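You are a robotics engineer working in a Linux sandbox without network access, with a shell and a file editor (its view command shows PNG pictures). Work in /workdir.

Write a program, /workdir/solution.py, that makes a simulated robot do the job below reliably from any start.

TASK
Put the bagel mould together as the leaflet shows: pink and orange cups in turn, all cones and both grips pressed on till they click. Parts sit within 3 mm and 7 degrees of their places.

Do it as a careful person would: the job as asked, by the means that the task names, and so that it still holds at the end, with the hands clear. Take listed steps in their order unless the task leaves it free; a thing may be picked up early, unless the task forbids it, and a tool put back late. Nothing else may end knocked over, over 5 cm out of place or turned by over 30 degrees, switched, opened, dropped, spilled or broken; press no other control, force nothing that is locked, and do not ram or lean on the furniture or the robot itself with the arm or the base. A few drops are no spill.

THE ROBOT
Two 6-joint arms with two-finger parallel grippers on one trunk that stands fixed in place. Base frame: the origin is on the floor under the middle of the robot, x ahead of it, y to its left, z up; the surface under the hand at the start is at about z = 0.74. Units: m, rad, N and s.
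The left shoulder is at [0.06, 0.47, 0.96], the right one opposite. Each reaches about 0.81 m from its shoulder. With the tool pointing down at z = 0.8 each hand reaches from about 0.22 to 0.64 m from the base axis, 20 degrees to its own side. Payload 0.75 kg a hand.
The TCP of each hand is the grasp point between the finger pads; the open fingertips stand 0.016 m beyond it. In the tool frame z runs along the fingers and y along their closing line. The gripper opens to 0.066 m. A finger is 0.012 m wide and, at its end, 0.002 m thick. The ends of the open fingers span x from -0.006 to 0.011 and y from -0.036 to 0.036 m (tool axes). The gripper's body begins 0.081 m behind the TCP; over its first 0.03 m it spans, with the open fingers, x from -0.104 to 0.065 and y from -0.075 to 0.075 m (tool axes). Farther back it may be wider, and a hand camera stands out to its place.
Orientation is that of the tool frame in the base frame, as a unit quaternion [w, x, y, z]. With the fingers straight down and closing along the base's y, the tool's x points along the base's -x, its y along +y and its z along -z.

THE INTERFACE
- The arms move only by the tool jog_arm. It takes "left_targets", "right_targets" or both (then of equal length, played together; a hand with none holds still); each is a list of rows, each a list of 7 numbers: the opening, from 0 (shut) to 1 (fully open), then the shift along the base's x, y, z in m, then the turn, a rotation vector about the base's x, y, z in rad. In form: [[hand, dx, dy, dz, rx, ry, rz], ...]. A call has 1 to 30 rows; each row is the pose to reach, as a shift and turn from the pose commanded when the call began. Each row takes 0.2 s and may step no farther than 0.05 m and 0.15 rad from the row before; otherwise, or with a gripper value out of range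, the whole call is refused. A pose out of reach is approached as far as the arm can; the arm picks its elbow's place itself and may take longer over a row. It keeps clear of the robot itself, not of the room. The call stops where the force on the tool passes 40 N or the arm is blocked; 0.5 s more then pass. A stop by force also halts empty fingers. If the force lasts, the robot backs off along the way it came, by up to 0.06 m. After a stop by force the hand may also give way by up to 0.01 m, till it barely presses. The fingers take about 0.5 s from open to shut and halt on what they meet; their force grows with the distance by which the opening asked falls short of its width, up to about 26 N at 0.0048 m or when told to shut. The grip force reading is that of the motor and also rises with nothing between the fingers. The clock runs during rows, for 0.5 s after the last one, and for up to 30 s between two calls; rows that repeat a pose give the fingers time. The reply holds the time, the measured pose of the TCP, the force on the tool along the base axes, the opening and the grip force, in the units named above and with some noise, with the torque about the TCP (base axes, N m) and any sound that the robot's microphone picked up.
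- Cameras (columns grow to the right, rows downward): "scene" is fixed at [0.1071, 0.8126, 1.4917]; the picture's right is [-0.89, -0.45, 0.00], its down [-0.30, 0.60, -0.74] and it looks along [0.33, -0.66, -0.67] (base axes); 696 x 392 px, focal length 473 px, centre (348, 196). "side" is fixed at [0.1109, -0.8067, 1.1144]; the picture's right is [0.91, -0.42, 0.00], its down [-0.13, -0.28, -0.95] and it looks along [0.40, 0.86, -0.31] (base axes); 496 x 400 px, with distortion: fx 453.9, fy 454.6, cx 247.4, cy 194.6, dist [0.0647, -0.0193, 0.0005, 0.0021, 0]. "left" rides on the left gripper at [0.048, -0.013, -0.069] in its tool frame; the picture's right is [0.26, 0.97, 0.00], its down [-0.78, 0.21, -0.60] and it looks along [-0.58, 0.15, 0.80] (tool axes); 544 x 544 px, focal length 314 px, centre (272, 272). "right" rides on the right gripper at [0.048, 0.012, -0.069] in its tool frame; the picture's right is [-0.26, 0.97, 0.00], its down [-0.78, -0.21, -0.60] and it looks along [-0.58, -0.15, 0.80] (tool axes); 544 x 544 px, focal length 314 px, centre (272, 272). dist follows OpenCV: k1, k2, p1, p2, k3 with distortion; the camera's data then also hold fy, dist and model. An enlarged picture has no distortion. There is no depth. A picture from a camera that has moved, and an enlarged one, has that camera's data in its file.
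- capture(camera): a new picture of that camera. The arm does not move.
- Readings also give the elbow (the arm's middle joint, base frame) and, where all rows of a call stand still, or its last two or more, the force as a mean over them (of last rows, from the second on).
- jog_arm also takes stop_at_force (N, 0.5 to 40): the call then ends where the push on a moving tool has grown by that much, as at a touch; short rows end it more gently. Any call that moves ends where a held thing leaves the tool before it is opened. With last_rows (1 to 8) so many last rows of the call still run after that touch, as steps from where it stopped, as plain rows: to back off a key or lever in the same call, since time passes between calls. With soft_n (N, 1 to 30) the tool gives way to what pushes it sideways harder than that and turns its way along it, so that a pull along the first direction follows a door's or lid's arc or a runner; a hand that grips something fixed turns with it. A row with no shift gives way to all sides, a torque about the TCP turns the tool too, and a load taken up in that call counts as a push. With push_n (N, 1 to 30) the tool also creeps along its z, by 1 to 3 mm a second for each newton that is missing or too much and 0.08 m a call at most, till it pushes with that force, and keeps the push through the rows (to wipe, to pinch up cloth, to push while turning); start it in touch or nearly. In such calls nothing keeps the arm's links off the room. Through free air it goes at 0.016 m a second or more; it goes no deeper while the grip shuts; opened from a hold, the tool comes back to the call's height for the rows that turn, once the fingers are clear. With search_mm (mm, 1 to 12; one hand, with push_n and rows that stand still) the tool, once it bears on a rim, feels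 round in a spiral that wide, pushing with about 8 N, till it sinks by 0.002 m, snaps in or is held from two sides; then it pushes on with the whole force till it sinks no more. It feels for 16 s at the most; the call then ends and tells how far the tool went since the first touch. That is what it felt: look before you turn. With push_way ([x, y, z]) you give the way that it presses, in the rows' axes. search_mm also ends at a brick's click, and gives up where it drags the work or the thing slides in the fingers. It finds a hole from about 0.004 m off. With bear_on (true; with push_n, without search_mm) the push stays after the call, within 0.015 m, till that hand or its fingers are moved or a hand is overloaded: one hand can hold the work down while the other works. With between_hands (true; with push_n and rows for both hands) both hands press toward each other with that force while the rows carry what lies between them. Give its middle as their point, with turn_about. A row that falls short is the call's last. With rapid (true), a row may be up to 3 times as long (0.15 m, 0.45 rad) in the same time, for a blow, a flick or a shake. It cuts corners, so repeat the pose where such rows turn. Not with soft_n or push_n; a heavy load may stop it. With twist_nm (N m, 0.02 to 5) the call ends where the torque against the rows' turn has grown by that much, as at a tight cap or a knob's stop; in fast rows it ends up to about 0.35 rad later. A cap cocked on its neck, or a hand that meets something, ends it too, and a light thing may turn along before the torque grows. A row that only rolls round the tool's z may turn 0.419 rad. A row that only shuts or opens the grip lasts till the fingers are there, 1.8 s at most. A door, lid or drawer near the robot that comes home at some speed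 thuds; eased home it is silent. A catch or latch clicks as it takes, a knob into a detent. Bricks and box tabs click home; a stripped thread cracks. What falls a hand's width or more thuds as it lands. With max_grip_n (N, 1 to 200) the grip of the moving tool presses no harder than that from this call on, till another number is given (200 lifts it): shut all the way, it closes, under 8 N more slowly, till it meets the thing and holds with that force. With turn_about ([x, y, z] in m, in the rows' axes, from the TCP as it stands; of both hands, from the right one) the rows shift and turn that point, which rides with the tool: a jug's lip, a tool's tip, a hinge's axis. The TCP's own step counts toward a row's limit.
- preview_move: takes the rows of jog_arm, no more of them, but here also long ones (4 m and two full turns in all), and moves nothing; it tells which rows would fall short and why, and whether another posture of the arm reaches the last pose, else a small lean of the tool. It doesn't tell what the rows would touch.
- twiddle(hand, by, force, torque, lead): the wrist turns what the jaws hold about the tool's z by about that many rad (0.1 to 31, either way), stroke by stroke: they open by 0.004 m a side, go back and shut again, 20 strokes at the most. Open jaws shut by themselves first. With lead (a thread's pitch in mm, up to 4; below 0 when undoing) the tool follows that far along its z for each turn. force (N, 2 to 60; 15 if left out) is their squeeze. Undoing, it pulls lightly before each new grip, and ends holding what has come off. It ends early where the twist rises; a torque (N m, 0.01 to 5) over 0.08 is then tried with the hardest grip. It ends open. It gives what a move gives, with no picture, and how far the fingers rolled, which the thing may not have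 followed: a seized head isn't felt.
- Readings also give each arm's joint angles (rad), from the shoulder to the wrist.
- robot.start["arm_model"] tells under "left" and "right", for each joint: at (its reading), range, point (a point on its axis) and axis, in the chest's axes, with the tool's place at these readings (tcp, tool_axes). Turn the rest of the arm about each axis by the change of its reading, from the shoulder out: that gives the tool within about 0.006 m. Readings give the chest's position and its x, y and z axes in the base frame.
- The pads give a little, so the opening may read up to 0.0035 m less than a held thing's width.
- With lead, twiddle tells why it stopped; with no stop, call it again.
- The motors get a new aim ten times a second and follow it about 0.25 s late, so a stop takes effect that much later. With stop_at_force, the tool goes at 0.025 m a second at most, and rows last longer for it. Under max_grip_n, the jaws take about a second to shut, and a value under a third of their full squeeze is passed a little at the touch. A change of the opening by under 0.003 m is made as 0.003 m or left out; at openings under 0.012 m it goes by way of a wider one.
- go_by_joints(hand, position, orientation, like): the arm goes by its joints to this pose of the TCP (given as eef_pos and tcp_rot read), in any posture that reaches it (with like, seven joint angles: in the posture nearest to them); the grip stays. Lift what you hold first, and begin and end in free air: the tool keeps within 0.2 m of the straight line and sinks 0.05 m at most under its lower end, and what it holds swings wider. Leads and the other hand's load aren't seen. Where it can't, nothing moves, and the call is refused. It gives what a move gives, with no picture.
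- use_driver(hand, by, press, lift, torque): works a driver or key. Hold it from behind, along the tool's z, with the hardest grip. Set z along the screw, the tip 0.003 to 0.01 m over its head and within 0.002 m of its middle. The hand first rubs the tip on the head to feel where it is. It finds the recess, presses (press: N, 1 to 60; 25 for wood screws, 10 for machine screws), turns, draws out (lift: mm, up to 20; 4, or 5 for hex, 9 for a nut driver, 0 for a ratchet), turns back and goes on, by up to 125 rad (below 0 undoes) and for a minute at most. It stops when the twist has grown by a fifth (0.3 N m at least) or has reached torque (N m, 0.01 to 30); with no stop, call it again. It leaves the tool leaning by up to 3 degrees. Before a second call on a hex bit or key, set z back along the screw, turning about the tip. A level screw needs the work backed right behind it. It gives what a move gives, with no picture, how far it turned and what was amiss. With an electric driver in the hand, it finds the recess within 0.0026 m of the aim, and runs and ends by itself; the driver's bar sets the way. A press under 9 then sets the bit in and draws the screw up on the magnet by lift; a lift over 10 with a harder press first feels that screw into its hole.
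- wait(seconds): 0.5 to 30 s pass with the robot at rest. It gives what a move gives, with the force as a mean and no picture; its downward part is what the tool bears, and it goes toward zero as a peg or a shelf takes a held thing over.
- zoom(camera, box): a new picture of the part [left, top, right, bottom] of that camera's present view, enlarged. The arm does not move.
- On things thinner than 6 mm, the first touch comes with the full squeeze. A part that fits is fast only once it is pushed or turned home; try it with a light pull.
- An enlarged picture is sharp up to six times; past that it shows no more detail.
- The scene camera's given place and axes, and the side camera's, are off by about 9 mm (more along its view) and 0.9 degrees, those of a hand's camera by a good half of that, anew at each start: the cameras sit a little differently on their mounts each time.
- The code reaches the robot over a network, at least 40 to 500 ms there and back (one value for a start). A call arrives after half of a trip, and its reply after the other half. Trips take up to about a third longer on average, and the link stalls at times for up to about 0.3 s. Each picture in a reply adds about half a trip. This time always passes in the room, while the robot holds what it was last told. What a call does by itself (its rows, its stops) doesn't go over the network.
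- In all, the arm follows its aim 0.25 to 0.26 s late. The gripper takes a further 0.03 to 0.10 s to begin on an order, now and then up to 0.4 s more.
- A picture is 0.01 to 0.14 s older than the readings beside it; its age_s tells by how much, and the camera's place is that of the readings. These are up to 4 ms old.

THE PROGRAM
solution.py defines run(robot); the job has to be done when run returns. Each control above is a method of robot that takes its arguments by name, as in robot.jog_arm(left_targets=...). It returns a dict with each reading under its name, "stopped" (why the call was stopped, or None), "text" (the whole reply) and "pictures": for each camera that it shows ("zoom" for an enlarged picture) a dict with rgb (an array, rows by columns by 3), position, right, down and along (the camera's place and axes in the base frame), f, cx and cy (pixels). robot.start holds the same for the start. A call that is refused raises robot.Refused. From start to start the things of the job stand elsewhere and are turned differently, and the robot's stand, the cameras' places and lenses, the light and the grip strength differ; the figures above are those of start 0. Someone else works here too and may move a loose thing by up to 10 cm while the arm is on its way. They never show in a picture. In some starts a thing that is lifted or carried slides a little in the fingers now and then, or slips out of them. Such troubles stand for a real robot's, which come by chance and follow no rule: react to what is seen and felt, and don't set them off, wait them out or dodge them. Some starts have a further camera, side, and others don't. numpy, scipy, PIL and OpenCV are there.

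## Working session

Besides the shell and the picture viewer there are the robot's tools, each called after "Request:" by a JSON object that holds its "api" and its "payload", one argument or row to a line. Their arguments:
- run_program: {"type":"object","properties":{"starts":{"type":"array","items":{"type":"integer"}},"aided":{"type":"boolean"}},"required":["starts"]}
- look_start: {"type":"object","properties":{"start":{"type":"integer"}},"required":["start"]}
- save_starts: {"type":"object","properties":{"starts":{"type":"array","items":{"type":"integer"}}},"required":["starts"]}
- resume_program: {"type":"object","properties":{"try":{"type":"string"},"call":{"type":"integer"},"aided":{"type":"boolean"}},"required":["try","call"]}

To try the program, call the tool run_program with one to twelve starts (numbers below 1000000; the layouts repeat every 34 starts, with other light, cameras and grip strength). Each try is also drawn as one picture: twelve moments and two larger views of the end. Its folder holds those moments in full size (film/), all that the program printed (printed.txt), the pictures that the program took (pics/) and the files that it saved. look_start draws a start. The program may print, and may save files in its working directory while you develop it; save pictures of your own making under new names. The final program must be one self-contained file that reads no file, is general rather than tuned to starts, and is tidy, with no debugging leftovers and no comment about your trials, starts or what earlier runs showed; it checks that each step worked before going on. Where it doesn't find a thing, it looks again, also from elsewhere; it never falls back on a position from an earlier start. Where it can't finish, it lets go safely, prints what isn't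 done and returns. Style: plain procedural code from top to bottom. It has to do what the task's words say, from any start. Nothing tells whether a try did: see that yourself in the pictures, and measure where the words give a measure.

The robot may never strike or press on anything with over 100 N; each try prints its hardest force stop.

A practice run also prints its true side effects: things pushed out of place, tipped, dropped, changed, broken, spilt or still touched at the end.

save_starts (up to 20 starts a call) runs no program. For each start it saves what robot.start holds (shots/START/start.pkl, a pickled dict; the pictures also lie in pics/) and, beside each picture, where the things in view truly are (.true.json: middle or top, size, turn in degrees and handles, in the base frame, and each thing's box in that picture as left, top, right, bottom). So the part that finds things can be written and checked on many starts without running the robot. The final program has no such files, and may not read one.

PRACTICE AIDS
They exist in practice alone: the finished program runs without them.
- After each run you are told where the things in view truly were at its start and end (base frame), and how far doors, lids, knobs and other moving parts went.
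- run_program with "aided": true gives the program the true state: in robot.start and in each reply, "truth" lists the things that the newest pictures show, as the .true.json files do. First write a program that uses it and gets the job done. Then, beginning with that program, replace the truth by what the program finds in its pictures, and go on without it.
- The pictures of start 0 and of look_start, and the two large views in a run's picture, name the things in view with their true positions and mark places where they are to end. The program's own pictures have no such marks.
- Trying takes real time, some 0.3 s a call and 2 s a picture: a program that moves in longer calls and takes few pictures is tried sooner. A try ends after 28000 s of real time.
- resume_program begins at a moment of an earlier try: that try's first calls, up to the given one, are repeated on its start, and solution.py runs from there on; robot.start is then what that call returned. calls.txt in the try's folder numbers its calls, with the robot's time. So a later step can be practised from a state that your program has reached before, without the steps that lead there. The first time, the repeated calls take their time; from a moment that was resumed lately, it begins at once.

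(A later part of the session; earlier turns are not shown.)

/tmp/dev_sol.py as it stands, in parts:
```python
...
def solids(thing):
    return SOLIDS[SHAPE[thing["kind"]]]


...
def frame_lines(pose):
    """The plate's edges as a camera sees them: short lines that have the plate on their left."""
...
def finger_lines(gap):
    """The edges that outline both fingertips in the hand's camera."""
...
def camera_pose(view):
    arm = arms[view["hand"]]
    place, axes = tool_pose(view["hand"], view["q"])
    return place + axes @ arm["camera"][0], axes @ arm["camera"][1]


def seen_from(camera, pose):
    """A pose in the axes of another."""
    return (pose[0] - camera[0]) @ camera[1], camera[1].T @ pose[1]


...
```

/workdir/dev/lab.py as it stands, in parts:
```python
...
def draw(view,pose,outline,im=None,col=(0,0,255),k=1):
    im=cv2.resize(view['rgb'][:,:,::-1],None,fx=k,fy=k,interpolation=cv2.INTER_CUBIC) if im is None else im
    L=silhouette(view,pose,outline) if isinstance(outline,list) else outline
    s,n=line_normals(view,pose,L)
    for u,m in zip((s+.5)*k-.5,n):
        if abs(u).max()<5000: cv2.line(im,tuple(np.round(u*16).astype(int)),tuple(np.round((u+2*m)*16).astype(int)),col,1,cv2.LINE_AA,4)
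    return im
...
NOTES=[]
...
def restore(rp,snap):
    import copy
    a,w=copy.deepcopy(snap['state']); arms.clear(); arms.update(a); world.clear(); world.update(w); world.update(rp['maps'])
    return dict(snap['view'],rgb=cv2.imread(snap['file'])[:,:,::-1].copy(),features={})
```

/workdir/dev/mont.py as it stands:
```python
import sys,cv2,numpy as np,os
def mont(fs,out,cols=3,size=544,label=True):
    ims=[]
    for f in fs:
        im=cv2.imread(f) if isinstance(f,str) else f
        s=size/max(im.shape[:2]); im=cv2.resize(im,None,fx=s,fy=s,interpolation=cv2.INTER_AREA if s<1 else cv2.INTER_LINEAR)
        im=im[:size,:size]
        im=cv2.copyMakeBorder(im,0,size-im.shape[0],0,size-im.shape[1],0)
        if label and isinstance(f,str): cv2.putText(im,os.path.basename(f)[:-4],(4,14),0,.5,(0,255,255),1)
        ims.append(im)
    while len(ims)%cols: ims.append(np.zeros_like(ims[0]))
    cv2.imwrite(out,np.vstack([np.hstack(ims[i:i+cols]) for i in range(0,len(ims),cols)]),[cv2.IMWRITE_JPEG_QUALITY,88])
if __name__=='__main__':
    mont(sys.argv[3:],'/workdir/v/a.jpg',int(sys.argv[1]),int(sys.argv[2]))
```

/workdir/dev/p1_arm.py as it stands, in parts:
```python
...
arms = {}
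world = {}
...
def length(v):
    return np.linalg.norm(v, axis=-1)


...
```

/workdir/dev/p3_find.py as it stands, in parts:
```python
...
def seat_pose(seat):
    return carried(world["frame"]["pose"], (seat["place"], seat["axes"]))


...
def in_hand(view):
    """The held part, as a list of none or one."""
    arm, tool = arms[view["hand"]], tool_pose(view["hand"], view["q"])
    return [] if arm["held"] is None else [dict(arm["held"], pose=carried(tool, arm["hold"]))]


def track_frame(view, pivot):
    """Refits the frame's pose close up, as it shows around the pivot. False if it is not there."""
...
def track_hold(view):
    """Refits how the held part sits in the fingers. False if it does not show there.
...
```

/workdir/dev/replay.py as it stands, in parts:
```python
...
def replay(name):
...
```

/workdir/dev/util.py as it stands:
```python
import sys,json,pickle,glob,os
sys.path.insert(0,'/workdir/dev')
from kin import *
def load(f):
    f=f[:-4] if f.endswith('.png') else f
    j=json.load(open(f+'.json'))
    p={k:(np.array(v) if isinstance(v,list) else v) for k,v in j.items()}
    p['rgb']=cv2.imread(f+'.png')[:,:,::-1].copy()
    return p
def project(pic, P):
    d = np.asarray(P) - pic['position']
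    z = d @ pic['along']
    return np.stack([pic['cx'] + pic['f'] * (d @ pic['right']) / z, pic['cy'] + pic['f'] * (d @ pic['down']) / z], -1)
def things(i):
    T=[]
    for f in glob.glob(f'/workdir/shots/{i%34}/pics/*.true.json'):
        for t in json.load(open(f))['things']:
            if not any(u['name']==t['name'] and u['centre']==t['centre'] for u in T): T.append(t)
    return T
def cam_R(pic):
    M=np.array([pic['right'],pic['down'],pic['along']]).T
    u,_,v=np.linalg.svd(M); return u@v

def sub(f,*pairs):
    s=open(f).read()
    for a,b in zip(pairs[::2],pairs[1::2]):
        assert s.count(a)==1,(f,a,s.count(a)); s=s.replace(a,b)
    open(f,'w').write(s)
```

```bash
cd /workdir/dev; cat w5.py w6.py w4.py w3.py lab.py replay.py; cat sim.py | head -80
```

```text
exec(open('/workdir/dev/w4.py').read().split("if __name__")[0])
def offline_calibration(name,verbose=True):
    fresh(); world.update({"parts": [], "seats": [], "frame": {"kind": "frame", "pose": None}, "room": ROBOT_STAND,"reserved": np.zeros(GRID.shape[:2], np.uint8), "changed at": None})
    fs=pics(name); V=[view_of(f) for f in fs[:16]]; views,closer=V[:8],V[8:]
    calibrate_camera(V[:4]); calibrate_camera(V[4:8]); sightings=[]
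    for view in views:
        sighted = spot_frame(view, 0.55)
        if sighted is not None:
            sightings.append((view, sighted)); world["frame"]["pose"] = level_pose(carried(camera_pose(view), sighted))
    calibrate_arms(sightings); map_room(views)
    for view in closer:
        sighted = sight_frame(view, world["frame"]["pose"], 0.38) or spot_frame(view, 0.55)
        sightings += [] if sighted is None else [(view, sighted)]
    m=calibrate_arms(sightings)
    if verbose:
        print(name,(world['frame']['pose'][0]*1000).round(1),np.degrees(bearing(world['frame']['pose'][1][:,0])).round(1),' '.join('%s%d:%.1f'%(v['hand'][0],[i for i,w in enumerate(V) if w is v][0],x) for (v,_),x in zip(sightings,m)))
        for h in SIDE: print('  ',h,(arms[h]['offsets']*1000).round(),(arms[h]['base']*1000).round(1),(pose_miss((MOUNT_PLACE[h],MOUNT_AXES[h]),arms[h]['camera'])*1000).round(1))
    return V,sightings
if __name__=='__main__':
    for n in sys.argv[1:]: offline_calibration(n)
import glob,re,sys,numpy as np
for d in sorted(sum((glob.glob('/workdir/runs/%s*'%a) for a in sys.argv[1:]),[])):
    try: N=open(d+'/notes.txt').read().split('\n')
    except FileNotFoundError: continue
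    out={'left':[],'right':[]}; fz={'left':[],'right':[]}; kind=None; n=0
    for l in N:
        w=l.split()
        if len(w)<2: continue
        v=[float(x) for x in re.findall(r'-?\d+\.\d+',l)]
        if w[1]=='PLAN': kind,h=w[2],w[3]; n=0
        if kind in('pink','orange'):
            if w[1]=='AIM': n+=1
            if w[1]=='frame' and n==0: fz[h].append(v[2])
            if w[1]=='on': z=v[2]
            if w[1]=='no' and n: out[h].append('%d:%.1f/%.1f'%(n,z,v[2])); n=0
    print(d.split('/')[-1][:3],d.split('start')[-1],*['| %s fz %.1f  %s'%(h[0],np.mean(fz[h]),' '.join(out[h])) for h in out if out[h]])
exec(open('/workdir/dev/lab.py').read())
def pics(name):
    return [f for f in sorted(glob.glob(f'/workdir/runs/{name}/pics/*.png'),key=lambda f:int(os.path.basename(f).split('_')[0])) if not os.path.basename(f).startswith('000')]
def view_of(f,gap=0.0659):
    p=load(f); hand='left' if 'left' in os.path.basename(f) else 'right'
    ax=Rotation.from_matrix(np.array([p[k] for k in("right","down","along")]).T).as_matrix()@MOUNT_AXES[hand].T
    arms[hand]['q']=inverse(hand,p['position']-ax@MOUNT_PLACE[hand],ax); arms[hand]['gap']=gap
    return as_view(hand,p)
if __name__=='__main__':
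    name=sys.argv[1]; fresh(); fs=pics(name); V=[view_of(f) for f in fs[:16]]; ims=[]
    for h,vs in (('right',V[:4]),('left',V[4:8])):
        sh=calibrate_camera(vs); print(h,[v['hand'] for v in vs],sh,pose_miss((MOUNT_PLACE[h],MOUNT_AXES[h]),arms[h]['camera'])*1000)
        pose=seen_from(arms[h]['camera'],(np.zeros(3),np.eye(3)))
        im=np.mean([feature(v,'fingers') for v in vs],0); im=cv2.cvtColor(((im+1.3)/1.3*255).astype(np.uint8),cv2.COLOR_GRAY2BGR)
        for base in (cv2.resize(im,None,fx=2,fy=2),cv2.resize(np.clip(vs[1]['rgb'][:,:,::-1]*2.0,0,255).astype(np.uint8),None,fx=2,fy=2)):
            ims.append(draw(vs[0],pose,finger_lines(0.0659),base,k=2)[200:800,100:1088])
    cv2.imwrite('/workdir/v/a.jpg',np.vstack([np.hstack(ims[:2]),np.hstack(ims[2:])]))
# montage of a run's pictures by index range: name first last step
import sys,glob,os,cv2,numpy as np
d='/workdir/runs/'+sys.argv[1]; a,b,st=map(int,sys.argv[2:5]); size=int(sys.argv[5]) if sys.argv[5:] else 260
fs=[f for f in sorted(glob.glob(d+'/pics/*.png'),key=lambda f:int(os.path.basename(f).split('_')[0])) if not os.path.basename(f).startswith('000')]
caps=[l.split() for l in open(d+'/calls.txt') if 'capture' in l]; ims=[]
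for i in range(a,min(b,len(fs)),st):
    im=cv2.resize(cv2.imread(fs[i]),(size,size),interpolation=cv2.INTER_AREA); cv2.putText(im,'%d c%s %ss %s'%(i,caps[i][0],caps[i][1].split('.')[0],fs[i].split('_')[-1][0]),(3,14),0,.45,(0,255,255),1); ims.append(im)
n=1600//size
while len(ims)%n: ims.append(ims[0]*0)
cv2.imwrite('/workdir/v/a.jpg',np.vstack([np.hstack(ims[i:i+n]) for i in range(0,len(ims),n)])); print(len(fs))
# loads the solution's parts and a run's log for offline work
import sys,os,glob,pickle,json,time
sys.path.insert(0,'/workdir/dev')
for _f in ('p1_arm','p2_see','p3_find','p4_plan','p5_job'):
    if os.path.exists(f'/workdir/dev/{_f}.py'): exec(compile(open(f'/workdir/dev/{_f}.py').read(),_f,'exec'))
from util import load,things
from mont import mont
np.set_printoptions(linewidth=200,suppress=True)
def fresh():
    world.clear()
    for h in SIDE: arms[h]=dict(offsets=np.zeros(6),base=np.zeros(3),camera=(MOUNT_PLACE[h],MOUNT_AXES[h]),mount=(MOUNT_PLACE[h],MOUNT_AXES[h]),opening=FULL_GAP,held=None,surveys=0)
def run_views(folder):
    L=pickle.load(open(f'/workdir/runs/{folder}/log.pkl','rb')); fs=[f for f in sorted(glob.glob(f'/workdir/runs/{folder}/pics/*.png'),key=lambda f:int(os.path.basename(f).split('_')[0])) if not os.path.basename(f).startswith('000')]
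    out=[]
    for i,(name,kw,r) in enumerate(L):
        if name in('zoom','capture'):
            f=fs[len(out)]; v=as_view(kw['camera'],load(f)); v.update(file=f,kind=name,call=i); out.append(v)
        else: take_readings(r)
    return out
def draw(view,pose,outline,im=None,col=(0,0,255),k=1):
    im=cv2.resize(view['rgb'][:,:,::-1],None,fx=k,fy=k,interpolation=cv2.INTER_CUBIC) if im is None else im
    L=silhouette(view,pose,outline) if isinstance(outline,list) else outline
    s,n=line_normals(view,pose,L)
    for u,m in zip((s+.5)*k-.5,n):
        if abs(u).max()<5000: cv2.line(im,tuple(np.round(u*16).astype(int)),tuple(np.round((u+2*m)*16).astype(int)),col,1,cv2.LINE_AA,4)
    return im
from replay import replay
NOTES=[]
def note(*a): NOTES.append(a)
def restore(rp,snap):
    import copy
    a,w=copy.deepcopy(snap['state']); arms.clear(); arms.update(a); world.clear(); world.update(w); world.update(rp['maps'])
    return dict(snap['view'],rgb=cv2.imread(snap['file'])[:,:,::-1].copy(),features={})
# replays a run offline and keeps the program's state at every picture
import sys,os,glob,pickle,copy,numpy as np,cv2
sys.path.insert(0,'/workdir/dev')
from util import load
class Done(BaseException): pass
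def replay(name):
    d='/workdir/runs/'+name; cache='/tmp/rp_%s.pkl'%name
    if os.path.exists(cache): return pickle.load(open(cache,'rb'))
    src=open(d+'/solution.py').read().split('LIMIT_S=')[0]; G={}; exec(compile(src,'sol','exec'),G); G['note']=lambda *a:None
    L=pickle.load(open(d+'/log.pkl','rb')); fs=[f for f in sorted(glob.glob(d+'/pics/*.png'),key=lambda f:int(os.path.basename(f).split('_')[0])) if not os.path.basename(f).startswith('000')]
    snaps=[]; st=dict(i=0,p=0)
    class R:
        class Refused(Exception): pass
        start=pickle.load(open(d+'/start.pkl','rb'))
        def __getattr__(s,name):
            def g(**kw):
                if st['i']>=len(L) or L[st['i']][0]!=name: raise Done
                r=dict(L[st['i']][2]); st['i']+=1
                if name in('capture','zoom'):
                    c=list(r['pictures'])[0]; r['pictures']={c:dict(r['pictures'][c],rgb=cv2.imread(fs[st['p']])[:,:,::-1].copy())}; st['p']+=1
                return r
            return g
    tv=G['take_view']
    def take_view(*a,**k):
        v=tv(*a,**k); w={k:x for k,x in G['world'].items() if k not in('table','room','reserved')}
        snaps.append(dict(call=st['i'],file=fs[st['p']-1],view={k:x for k,x in v.items() if k not in('rgb','features')},state=copy.deepcopy((G['arms'],w)),by=[sys._getframe(i).f_code.co_name for i in (1,2)])); return v
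    G['take_view']=take_view
    try: G['run'](R())
    except Done: print('diverged at',st['i'],'of',len(L))
    out=dict(snaps=snaps,maps={k:G['world'].get(k) for k in('table','room','reserved')}); pickle.dump(out,open(cache,'wb')); return out
if __name__=='__main__':
    for n in sys.argv[1:]: replay(n)
# a kinematic stand-in with flat rendering, to run the program's logic offline
import sys,os,pickle,time,importlib.util,numpy as np,cv2
sys.path.insert(0,'/workdir/dev')
from util import things
from scipy.spatial.transform import Rotation
def module():
    spec=importlib.util.spec_from_file_location('sol',os.environ.get('SOL','/workdir/solution.py')); m=importlib.util.module_from_spec(spec); spec.loader.exec_module(m); return m
KIND={'pink ring cup':'pink','orange ring cup':'orange','centre cone':'cone','end grip':'grip'}
COL={'pink':(200,120,175),'orange':(200,75,30),'cone':(235,230,220),'grip':(45,150,135)}
BAND=np.array([3,21,8,3.4,4,3.5])*1e-3
def sag(q):
    u,f=.306*np.sin(q[1]+.1974),.3*np.sin(q[1]+q[2]); return np.array([0,.063*u+.038*f,.031*f,0,0.001,0])
def layout(M,i):
    T=things(i); parts=[]; f=[t for t in T if t['name']=='mould frame'][0]
    frame=(np.r_[f['centre'][:2],.756],M.about_z(np.radians(f['yaw'])))
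    for t in T:
        k=KIND.get(t['name'])
        if k and not any(p['kind']==k and M.length(M.middle(p)[:2]-t['centre'][:2])<.008 for p in parts):
            R=M.about_z(np.radians(t['yaw'])+(np.pi/2 if k=='grip' else 0))@(M.LYING if k=='cone' else np.eye(3))
            parts.append(dict(kind=k,pose=M.resting(M.SHAPE[k],np.array(t['centre']),R),merit=1.,view=0))
    lf=[t for t in T if t['name']=='leaflet']; lf=lf[0] if lf else dict(centre=[max([.79,f['centre'][0]+.23]+[M.middle(p)[0]+.143 for p in parts if abs(M.middle(p)[1]-f['centre'][1]*.5)<.25]),f['centre'][1]*.5,0],yaw=-90)
    return frame,parts,(np.r_[lf['centre'][:2],.74],M.about_z(np.radians(lf['yaw'])+np.pi/2))
class Robot:
    class Refused(Exception): pass
    def __init__(s,i,M,slips=0):
        s.M=M; s.rng=np.random.default_rng(i); s.slips=slips
        s.start=pickle.load(open(f'/workdir/shots/{i%34}/start.pkl','rb')); s.r=dict(s.start); s.frame,s.parts,s.leaf=layout(M,i)
        s.q={h:np.delete(s.start[h+'_joint angles'],2) for h in M.SIDE}; s.P={h:M.forward(h,s.q[h]-sag(s.q[h])) for h in M.SIDE}
        s.off={h:s.rng.normal(size=6)*[.01,.005,.005,.03,.03,.03] for h in M.SIDE}; s.gap={h:.066 for h in M.SIDE}; s.held={h:None for h in M.SIDE}; s.n=0; s.t=0; s.sound=''; s.drag=None
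    def tool(s,h): return s.M.forward(h,s.q[h]+s.off[h])
    def reply(s,stop=None):
        s.n+=1; s.t+=.8
        for h in s.q:
            s.r[h+'_joint angles']=list(np.insert(np.round(s.q[h]/.00153)*.00153,2,0)); s.r[h+'_finger_gap']=s.gap[h]
        r=dict(s.r,pictures={},text='',heard=s.sound,time_s=s.t,stopped=stop); s.sound=''; return r
    def seats(s,k):
        M=s.M; P=[h-M.FLANGE*M.UP for h in M.HOLES] if k in('pink','orange') else [h+(M.CUP_FLOOR-M.FLANGE)*M.UP for h in M.HOLES] if k=='cone' else M.RIBS
        return [s.frame[0]+s.frame[1]@p for p in P]
    def drop(s,h):
        M=s.M; p=s.held[h][0]; s.held[h]=None; R=p['pose'][1]; near=[c for c in s.seats(p['kind']) if M.length(c[:2]-p['pose'][0][:2])<(.02 if p.get('fast') else .003)]
        if R[2,2]>.9:
            R=M.about_z(M.bearing(R[:,0]))
            if near: p['pose']=(near[0],R); p['in']=True; return
            p['pose']=M.resting(M.SHAPE[p['kind']],p['pose'][0],R)
        else: p['pose']=M.resting(M.SHAPE[p['kind']],M.middle(p),M.about_z(M.bearing(R[:,2]))@M.LYING if p['kind']=='cone' else np.eye(3))
    def fingers(s,h,want):
        M=s.M; T=s.tool(h)
        if s.held[h]:
            if want>s.gap[h]: s.drop(h); s.gap[h]=want
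            return
        if s.drag:
            if want>s.gap[h]: s.drag=None; s.gap[h]=want
            return
        tip=T[0]+T[1]@M.TIP
        if want<.02 and tip[2]<.755 and any(M.length((s.frame[0]+s.frame[1]@(a+b)/2-tip)[:2])<.012 for a in M.HOLES for b in M.HOLES if .08<M.length(a-b)<.09):
            s.drag=M.seen_from(T,s.frame); s.gap[h]=.024; return
        for p in s.parts:
            pl,ax=M.seen_from(T,p['pose'])
            if p['kind']=='cone' and p['pose'][1][2,2]<.5 or p['kind']=='grip':
                a=p['pose'][1][:,2 if p['kind']=='cone' else 0]; d=M.wrap(4*(M.bearing(T[1][:,1])-M.bearing(a)))/4
                if want<.01 and M.length(M.middle(p)-tip)<.02 and abs(d)<.55: pl,ax=M.seen_from(T,(tip+M.about_z(d)@(p['pose'][0]-tip),M.about_z(d)@p['pose'][1]))
            P=np.vstack([np.vstack([q,(q+np.roll(q,40,0))/2,(3*q+np.roll(q,40,0))/4]) for q in M.solids(p)])@ax.T+pl-M.TIP
            if p['kind']=='grip': P=np.array([(x,y,z) for x in np.linspace(-.03,.03,31) for y in np.linspace(-.01,.01,5) for z in (0,.005,.01,.014)])@ax.T+pl-M.TIP
            P=P[(abs(P[:,0])<.006)&(P[:,2]<0)&(P[:,2]>-.03)]
            if len(P) and abs(P[:,1]).max()<s.gap[h]/2+.001 and want<np.ptp(P[:,1]):
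                pl=pl-[0,(P[:,1].max()+P[:,1].min())/2,0]; s.held[h]=(p,(pl,ax)); s.gap[h]=np.ptp(P[:,1])-.001; p['in']=False; return
        s.gap[h]=want
    def jog_arm(s,left_targets=None,right_targets=None,**k):
        M=s.M
        for h,rows in (('left',left_targets),('right',right_targets)):
            if rows is None: continue
            a=np.vstack([np.zeros(7),rows]); assert 1<=len(rows)<=30
            for u,v in zip(a,a[1:]): assert M.length(u[1:4]-v[1:4])<=.05 and M.length(M.turn_of(M.turn(u[4:])@M.turn(v[4:]).T))<=.15,(u,v)
            for row in a[1:]:
                s.t+=.2; p,R=s.P[h]; p=p+row[1:4]; R=M.turn(row[4:])@R; T0=s.tool(h)
                c=M.inverse(h,p,R); c=c+sag(c); s.q[h]=np.clip(s.q[h],c-BAND,c+BAND); s.fingers(h,row[0]*.066); T=s.tool(h)
                tip=T[0]+T[1]@M.TIP
                if s.drag: s.frame=M.level_pose(M.carried(T,s.drag))
                if s.held[h]:
                    o,hold=s.held[h]; o['pose']=M.carried(T,hold)
```

```bash
cd /workdir/runs; for d in 024_start14[0-9]; do for h in left right; do f=$(ls $d/pics/*_$h.json | head -2 | tail -1); python3 -c "
import json,sys
j=json.load(open('$f')); print('$d','$h',{k:v for k,v in j.items() if k not in('position','right','down','along')})"; done; done; cd ../dev; python3 w6.py 018 019 020 021 025 | cut -c1-220
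```

```text
024_start140 left {'f': 313.9, 'cx': 272.0, 'cy': 272.0, 'age_s': 0.042}
024_start140 right {'f': 313.9, 'cx': 272.0, 'cy': 272.0, 'age_s': 0.055}
024_start141 left {'f': 313.9, 'cx': 272.0, 'cy': 272.0, 'age_s': 0.034}
024_start141 right {'f': 313.9, 'cx': 272.0, 'cy': 272.0, 'age_s': 0.049}
024_start142 left {'f': 313.9, 'cx': 272.0, 'cy': 272.0, 'age_s': 0.091}
024_start142 right {'f': 313.9, 'cx': 272.0, 'cy': 272.0, 'age_s': 0.112}
024_start143 left {'f': 313.9, 'cx': 272.0, 'cy': 272.0, 'age_s': 0.035}
024_start143 right {'f': 313.9, 'cx': 272.0, 'cy': 272.0, 'age_s': 0.03}
024_start144 left {'f': 313.9, 'cx': 272.0, 'cy': 272.0, 'age_s': 0.041}
024_start144 right {'f': 313.9, 'cx': 272.0, 'cy': 272.0, 'age_s': 0.026}
024_start145 left {'f': 313.9, 'cx': 272.0, 'cy': 272.0, 'age_s': 0.034}
024_start145 right {'f': 313.9, 'cx': 272.0, 'cy': 272.0, 'age_s': 0.04}
024_start146 left {'f': 313.9, 'cx': 272.0, 'cy': 272.0, 'age_s': 0.051}
024_start146 right {'f': 313.9, 'cx': 272.0, 'cy': 272.0, 'age_s': 0.025}
024_start147 left {'f': 313.9, 'cx': 272.0, 'cy': 272.0, 'age_s': 0.031}
024_start147 right {'f': 313.9, 'cx': 272.0, 'cy': 272.0, 'age_s': 0.039}
024_start148 left {'f': 313.9, 'cx': 272.0, 'cy': 272.0, 'age_s': 0.038}
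024_start148 right {'f': 313.9, 'cx': 272.0, 'cy': 272.0, 'age_s': 0.041}
024_start149 left {'f': 313.9, 'cx': 272.0, 'cy': 272.0, 'age_s': 0.037}
024_start149 right {'f': 313.9, 'cx': 272.0, 'cy': 272.0, 'age_s': 0.034}
019 112
019 116
020 112 | l fz -0.7  1:-1.7/0.8 1:-0.0/0.6 1:1.5/-0.1 | r fz -0.9  1:-1.9/0.6 1:-1.1/0.5 1:0.1/0.9
020 116 | l fz -0.8  1:-0.4/0.3 1:-0.1/0.5 2:-0.5/0.8 1:-1.1/0.6 1:-0.8/0.4 1:-0.3/-0.3
021 124 | l fz -0.7  1:-0.0/0.4 1:-0.4/0.5 2:-0.8/0.8 1:0.2/0.4 1:0.5/-0.3 | r fz -1.9  1:-1.5/0.7
021 125 | l fz -1.0  1:-1.4/0.4 1:2.5/0.1 1:0.6/0.6 1:-0.5/0.7 1:0.0/0.4 | r fz -0.8  1:0.6/0.8
021 126 | l fz -0.9  1:-1.1/0.6 1:-0.5/0.4 1:0.1/0.9 1:0.3/1.1 1:0.6/-0.7 | r fz -1.7  1:-0.6/0.6
021 127 | l fz -0.8  1:-0.5/1.1 | r fz -1.3  1:-0.0/0.4 1:-0.7/-0.1 1:-0.0/-0.4 2:-1.3/0.7 1:-0.4/0.3
021 128 | l fz -0.3  1:-0.1/1.0 1:-0.4/0.2 | r fz -1.6  1:0.2/0.4 1:0.7/0.3 1:-0.1/-0.1 1:-0.5/0.9
021 129 | l fz -0.3  1:-0.2/-0.2 1:0.5/-0.2 | r fz -1.1  1:-1.3/0.8 1:-1.4/0.5 1:-0.9/0.7
021 130 | l fz -0.6  1:-1.2/1.0 1:-2.3/0.6 1:0.8/1.1 1:-0.6/0.4 1:0.6/0.8 1:-1.3/0.7
021 131 | l fz -0.4  1:-1.8/0.8 1:0.2/0.8 1:0.3/0.1 1:-0.1/0.2 1:0.2/-0.3 | r fz -1.0  1:-1.5/1.0
021 132 | l fz -0.6  1:-1.6/0.7 1:0.4/0.4 1:1.3/0.2 1:-0.3/0.6 1:0.1/0.1 1:-0.1/0.4
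021 133 | l fz -0.5  1:-2.2/0.4 1:-0.1/0.5 1:-0.2/0.6 1:0.0/0.2 | r fz -1.0  1:-0.3/0.9 1:-1.0/0.1
021 134 | l fz -0.7  1:0.5/0.8 1:-1.3/0.4 1:-1.4/0.7 1:0.2/0.2 1:-0.4/0.0 1:-1.2/0.5
021 135 | l fz -1.3  1:0.7/0.7 1:-0.3/0.7 1:-0.4/0.6 1:0.0/0.6 1:-0.3/0.3 | r fz -1.3  1:-1.3/0.3
025 147 | l fz -0.4  1:-0.1/0.8 1:-1.7/0.3 | r fz -1.1  2:-1.3/0.8 3:-2.8/0.7 2:-2.9/0.3 1:-2.8/0.5
```

```bash
cd /workdir/dev; cat > v1.py <<'E'
exec(open('/workdir/dev/lab.py').read())
rp=replay(sys.argv[1]); ims=[]
for c in map(int,sys.argv[2:]):
    s=next(s for s in rp['snaps'] if s['call']==c); v=restore(rp,s); h=v['hand']
    track_hold(v); part=in_hand(v)[0]
    seat=min([x for x in world['seats'] if x['kind']==part['kind']],key=lambda x:length(seat_pose(x)[0]-part['pose'][0]))
    track_frame(v,seat_pose(seat)[0]); cam=camera_pose(v)
    print(c,h,NOTES[-2:],(part['pose'][0]-seat_pose(seat)[0])*1000)
    im=cv2.resize(np.clip(v['rgb'][:,:,::-1]*1.3,0,255).astype(np.uint8),None,fx=2,fy=2,interpolation=cv2.INTER_CUBIC)
    arm=arms[h]; across=arm['hold'][1][1]; sq=max(0,1-(v['gap']+.0007)/arm['grasp']['style']['width'])
    pieces=[p-sq*np.outer(p@across,across) for p in solids(part)]
    draw(v,seen_from(cam,part['pose']),pieces,im,(0,255,255),2)
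    fp=seen_from(cam,world['frame']['pose']); draw(v,fp,frame_lines(fp),im,(255,0,0),2)
    draw(v,seen_from(arm['camera'],(np.zeros(3),np.eye(3))),finger_lines(v['gap']),im,(0,255,0),2)
    ims.append(im[150:1000,100:1000])
cv2.imwrite('/workdir/v/a.jpg',np.hstack(ims))
E
time python3 v1.py 025_start147 141 157
```

```text
Not done: these seats are empty: cone, cone, cone, cone, cone, grip, grip.
141 right [('hold', array([ 0.04756695,  0.08819933, -0.22259439, -0.83275255,  5.09546797,  1.32883185]), np.float64(0.9606318158314996), np.float64(0.808)), ('frame', array([ 0.03508833, -0.08046172, -1.35797742,  0.18026676, -0.98136885, -0.03981617]), np.float64(0.840372205628059), np.float64(75.63349850652531))] [ 0.05011909  2.19601364 10.97756253]
157 right [('hold', array([-0.06038276, -0.04782725,  0.1453162 , -1.43077627, 14.02371121,  5.14706271]), np.float64(0.8947527031016512), np.float64(0.808)), ('frame', array([ 0.19155913,  0.6233466 , -1.384941  ,  0.02137844, -0.27304852, -0.09996888]), np.float64(0.834683010920041), np.float64(68.44400689544337))] [-0.81450881  0.40949246  2.80123066]
real	0m25.554s
user	0m28.033s
sys	0m0.864s
```

View /workdir/v/a.jpg

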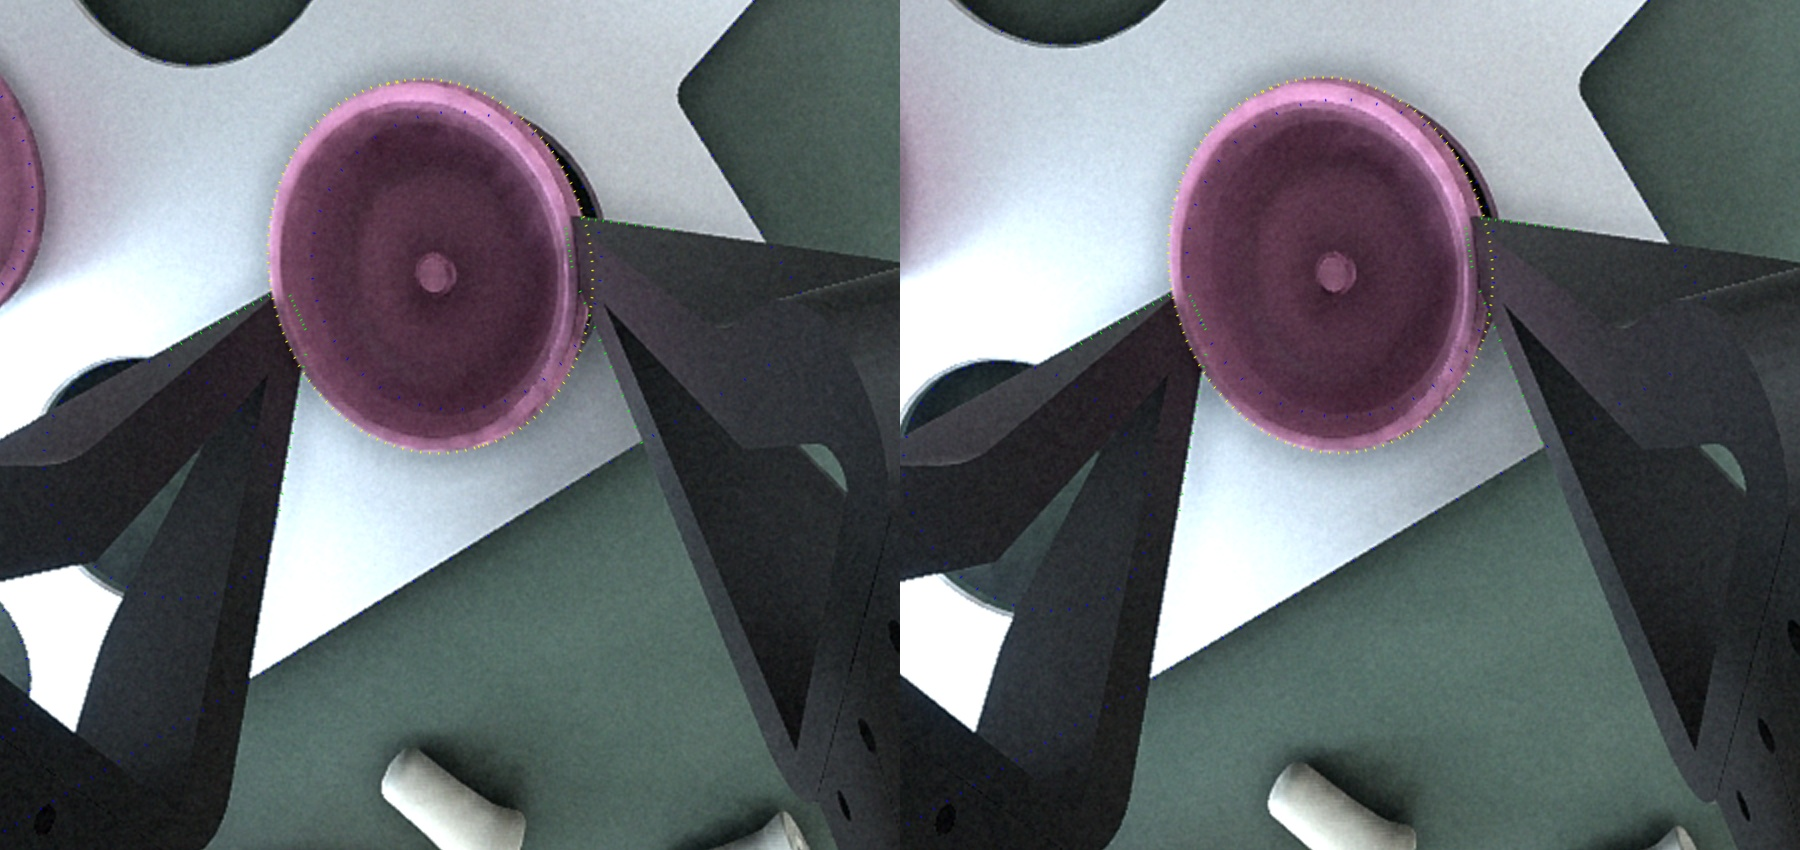

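```bash
cd /workdir/dev; cat > v2.py <<'E'
import glob,re,sys,numpy as np
K=sys.argv[1]
for d in sorted(sum((glob.glob('/workdir/runs/%s*'%a) for a in sys.argv[2:]),[])):
    try: N=open(d+'/notes.txt').read().split('\n')
    except FileNotFoundError: continue
    out=[]; kind=None
    for l in N:
        w=l.split()
        if len(w)<2: continue
        v=[float(x) for x in re.findall(r'-?\d+\.\d+',l)]
        if w[1]=='PLAN':
            kind,h=w[2],w[3]
            if kind==K and 'mount' in l: out.append('|'+h[0])
        if kind==K:
            if w[1]=='AIM': out.append('A')
            if w[1] in('in','on'): out.append(('%.1f' if w[1]=='in' else 'o%.1f')%-v[2]+('!' if 'True' in l else ''))
            if w[1]=='press': out.append('p!' if 'True' in l else 'p')
    print(d.split('/')[-1][:3],d.split('start')[-1],' '.join(out))
E
python3 v2.py grip 016 017 018 020 021 022 | cut -c1-250; python3 v2.py cone 021 | cut -c1-350
```

```text
016 64 |r A 7.2 4.2 o2.0 p p p!
016 67 |r A 8.1 5.8 o1.7 p p! |l A 7.6 6.5 o0.1 p!
016 70 |r A 7.5 6.9 o1.5 p p! |l A 5.6 o0.9 p!
016 75 |r A 10.3 9.7 A 2.0 o2.0 p p p p p p! |l A 8.3 8.3 A 8.1 6.5 o0.5 p p!
016 78 |r A 6.5 6.0 o2.3 p p! |l A 9.1 2.9 o2.0 p p p!
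016 81 |r A 6.5 5.0 o0.7 p! |l A 5.6 o1.7 p p p!
016 84 |r A 5.3 o2.5 p p! |l A 8.8 5.0 o1.4 p p!
016 87 |r A 9.0 8.0 A 5.5 o2.0 p p! |l A 4.7 o0.8 p p!
016 90 |r A 4.2 o2.2 p p! |l A 8.2 8.0 A 8.5 4.3 o1.1 p p!
016 93 |r A 8.1 5.0 o1.7 p! |r A 8.1 1.7 o0.9 p p p!
020 112 |r A 9.3 9.8 A 8.6 8.0 A 8.3 8.4 A 8.6 8.7 A 9.6 9.6 A 8.7 9.0 A 8.8 9.2 A 8.9 9.3 A 8.9 9.1 |r A 5.2 o4.4 p p! |l A 6.9 4.7 o1.7 p p!
020 116 |r A 9.4 10.4 A 9.5 5.7 o0.8 p p! |l A 7.3 7.0 o0.5 p!
021 124 |r A 8.9 8.4 A 10.1 9.1 A 9.9 8.9 A 5.3 o1.0 p p! |l A 8.1 3.5 o1.3 p p p!
021 125 |r A 9.5 8.9 A 6.2 6.2 o2.1 p p p! |l A 6.9 4.9 o1.3 p p!
021 126 |r A 4.5 o0.9! |l A 5.2 o1.5 p p p p!
021 127 |r A 8.0 4.2 o0.7 p p! |r A 7.5 8.1 A 6.8 6.2 o0.7 p p!
021 128 |r A 7.4 5.5 o-0.2! |r A 9.4 10.0 A 8.4 6.3 o1.2 p p p!
021 129 |r A 8.8 5.1 o0.9 p! |l A 8.8 2.5 o3.1 p p p p!
021 130 |r A A 9.7 4.2 o1.6 p p! |l A 11.3 9.5 A 10.7 8.9 A 9.2 9.4 A A 10.8 8.5 A 9.0 9.0 A 7.6 5.1 o2.4 p p p!
021 131 |r A 8.8 2.0 o2.5 p p p p p p! |l A A 12.0 7.9 A 8.1 8.7 A 5.8 o2.5 p p p!
021 132 |r A 4.8 o1.0 p p p p p! |r A 7.7 7.1 A 9.1 9.5 A 9.4 9.2 A 5.5 o1.3 p p!
021 133 |r A 5.7 o3.0 p p p! |l A 3.8 o0.8 p p!
021 134 |r A 6.5 5.5 o1.5! |l A 6.8 4.1 o1.1 p p p p!
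021 135 |r A 6.8 4.7 o1.1 p p! |l A 4.3 o0.9 p!
022 129 |r A 8.8 4.3 o2.5 p p p! |l A 8.7 4.0 o1.5 p!
022 133 |r A 9.9 9.9 A 7.1 2.7 o2.6 p p p p! |l A 7.3 4.9 o1.8 p p p!
022 136 |l A 4.3 o1.3 p p p! |l A 6.7 2.4 o2.6 p p p!
022 137 |r A 8.7 7.6 A 8.8 7.8 A 7.9 7.4 A 7.8 6.2 o-0.9 p p! |l A 6.0 o0.6 p!
022 138 |r A 9.1 9.1 A 4.2 o1.4 p p! |l A A 8.1 4.3 o0.4 p p p!
022 139 |l A 7.6 6.2 o1.7 p p p p p! |r A 6.7 4.2 o1.0 p p!
021 124 |l A 7.0 2.8 o2.9 p p p! |l A 9.6 9.2 A 10.8 10.0 A A 8.9 3.1 o3.7 p p p! |r A 3.8 o4.0 p p p! |l A 8.0 5.5 o2.4 p p! |r A 9.6 4.0 o2.7 p! |r A 8.6 4.0 o3.4 p p p p p p!
021 125 |l A 4.6 o1.3 p p p! |l A 8.1 5.1 o0.1 p p p! |r A 10.5 9.4 A 11.1 9.9 A 9.6 3.5 o3.2 p p p! |l A 8.9 3.2 o3.1 p! |l A 7.9 3.2 o2.5 p p! |r A 10.1 9.1 A 9.0 4.2 o2.6 p p p p p p!
021 126 |r A 10.1 8.5 A 7.6 6.0 o2.0 p! |r A 4.3 o4.6 p p p p p! |l A 5.8 3.3 o3.2 p p! |r A 5.5 o3.3 p p! |r |r A 9.8 3.9 o4.1 p! |l A 6.1 6.1 o2.2 p p!
021 127 |r A 9.9 3.3 o3.8 p p p p p! |r A 6.3 4.0 o4.5 p p p! |r A 11.3 10.1 A 10.2 4.3 o3.7 p p p p! |r A 8.1 4.3 o3.1 p! |r A 9.3 3.7 o2.9 p! |r A 9.2 3.4 o2.8 p p!
021 128 |r A 9.7 3.9 o3.4 p p! |r A 7.0 5.0 o5.2 p! |r A 8.7 3.6 o2.8 p p! |r A 4.2 o3.1 p! |r A 10.4 4.6 o4.4 p! |r A A 10.7 4.8 o4.4 p p!
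021 129 |r A 8.1 3.0 o3.4 p p! |r A 4.0 o4.3 p p p! |r A 7.9 2.5 o2.1 p p! |r A A 8.0 2.9 o1.9 p p p p p p! |r A 8.5 2.7 o3.0 p p p p!
021 130 |l A 4.4 o1.9 p p p! |l A 5.2 o2.9 p p! |r A 6.7 3.7 o4.0 p p! |l A 6.3 2.6 o2.7 p p! |r A 7.5 4.8 o3.7 p! |r A 6.0 3.9 o3.1 p p p p p p!
021 131 |r A 11.4 4.9 o2.5 p p p! |l A 8.3 9.3 A 13.5 6.3 o3.3 p p! |l A 7.2 4.4 o2.2 p! |r A 8.9 3.2 o3.0 p p p p p! |l A 8.0 3.8 o1.7 p! |l A 3.9 o2.8 p p p p p p p!
021 132 |l |l A A 8.8 7.5 A A 8.4 3.1 o3.2 p p p! |r A 5.2 o1.6 p p! |r A 9.2 2.8 o2.6 p p p! |r A 8.0 4.0 o3.3 p p! |r A 8.4 2.3 o2.8 p! |r A 9.1 3.6 o1.9 p!
021 133 |l A 8.5 1.4 o1.3 p p p p! |r A 8.6 2.2 o2.8 p p! |r A 7.8 2.7 o2.3 p! |l A 5.8 4.7 o2.0 p! |r A 9.4 3.9 o3.1 p p!
021 134 |r A 10.5 5.1 o4.5 p p! |l A 2.9 o3.5 p! |r A 9.8 3.3 o3.8 p! |r A 11.5 3.2! o3.8! |r A 4.2 o3.7 p p p! |r A 14.8 13.1 A 4.6! o3.6!
021 135 |l A A 5.8 3.8 o3.5 p p p! |l A 8.5 2.4 o2.6 p p p! |l A 5.5 o2.8 p p! |r A 5.3 o4.7 p p p! |r A 11.5 10.9 A 9.5 4.9 o3.4 p p p p! |l A A 8.0 8.2 A 6.9 3.9 o1.9 p!
```

```bash
cd /workdir/dev; python3 w3.py 024_start147 196 232 1 260
```

```text
377
```

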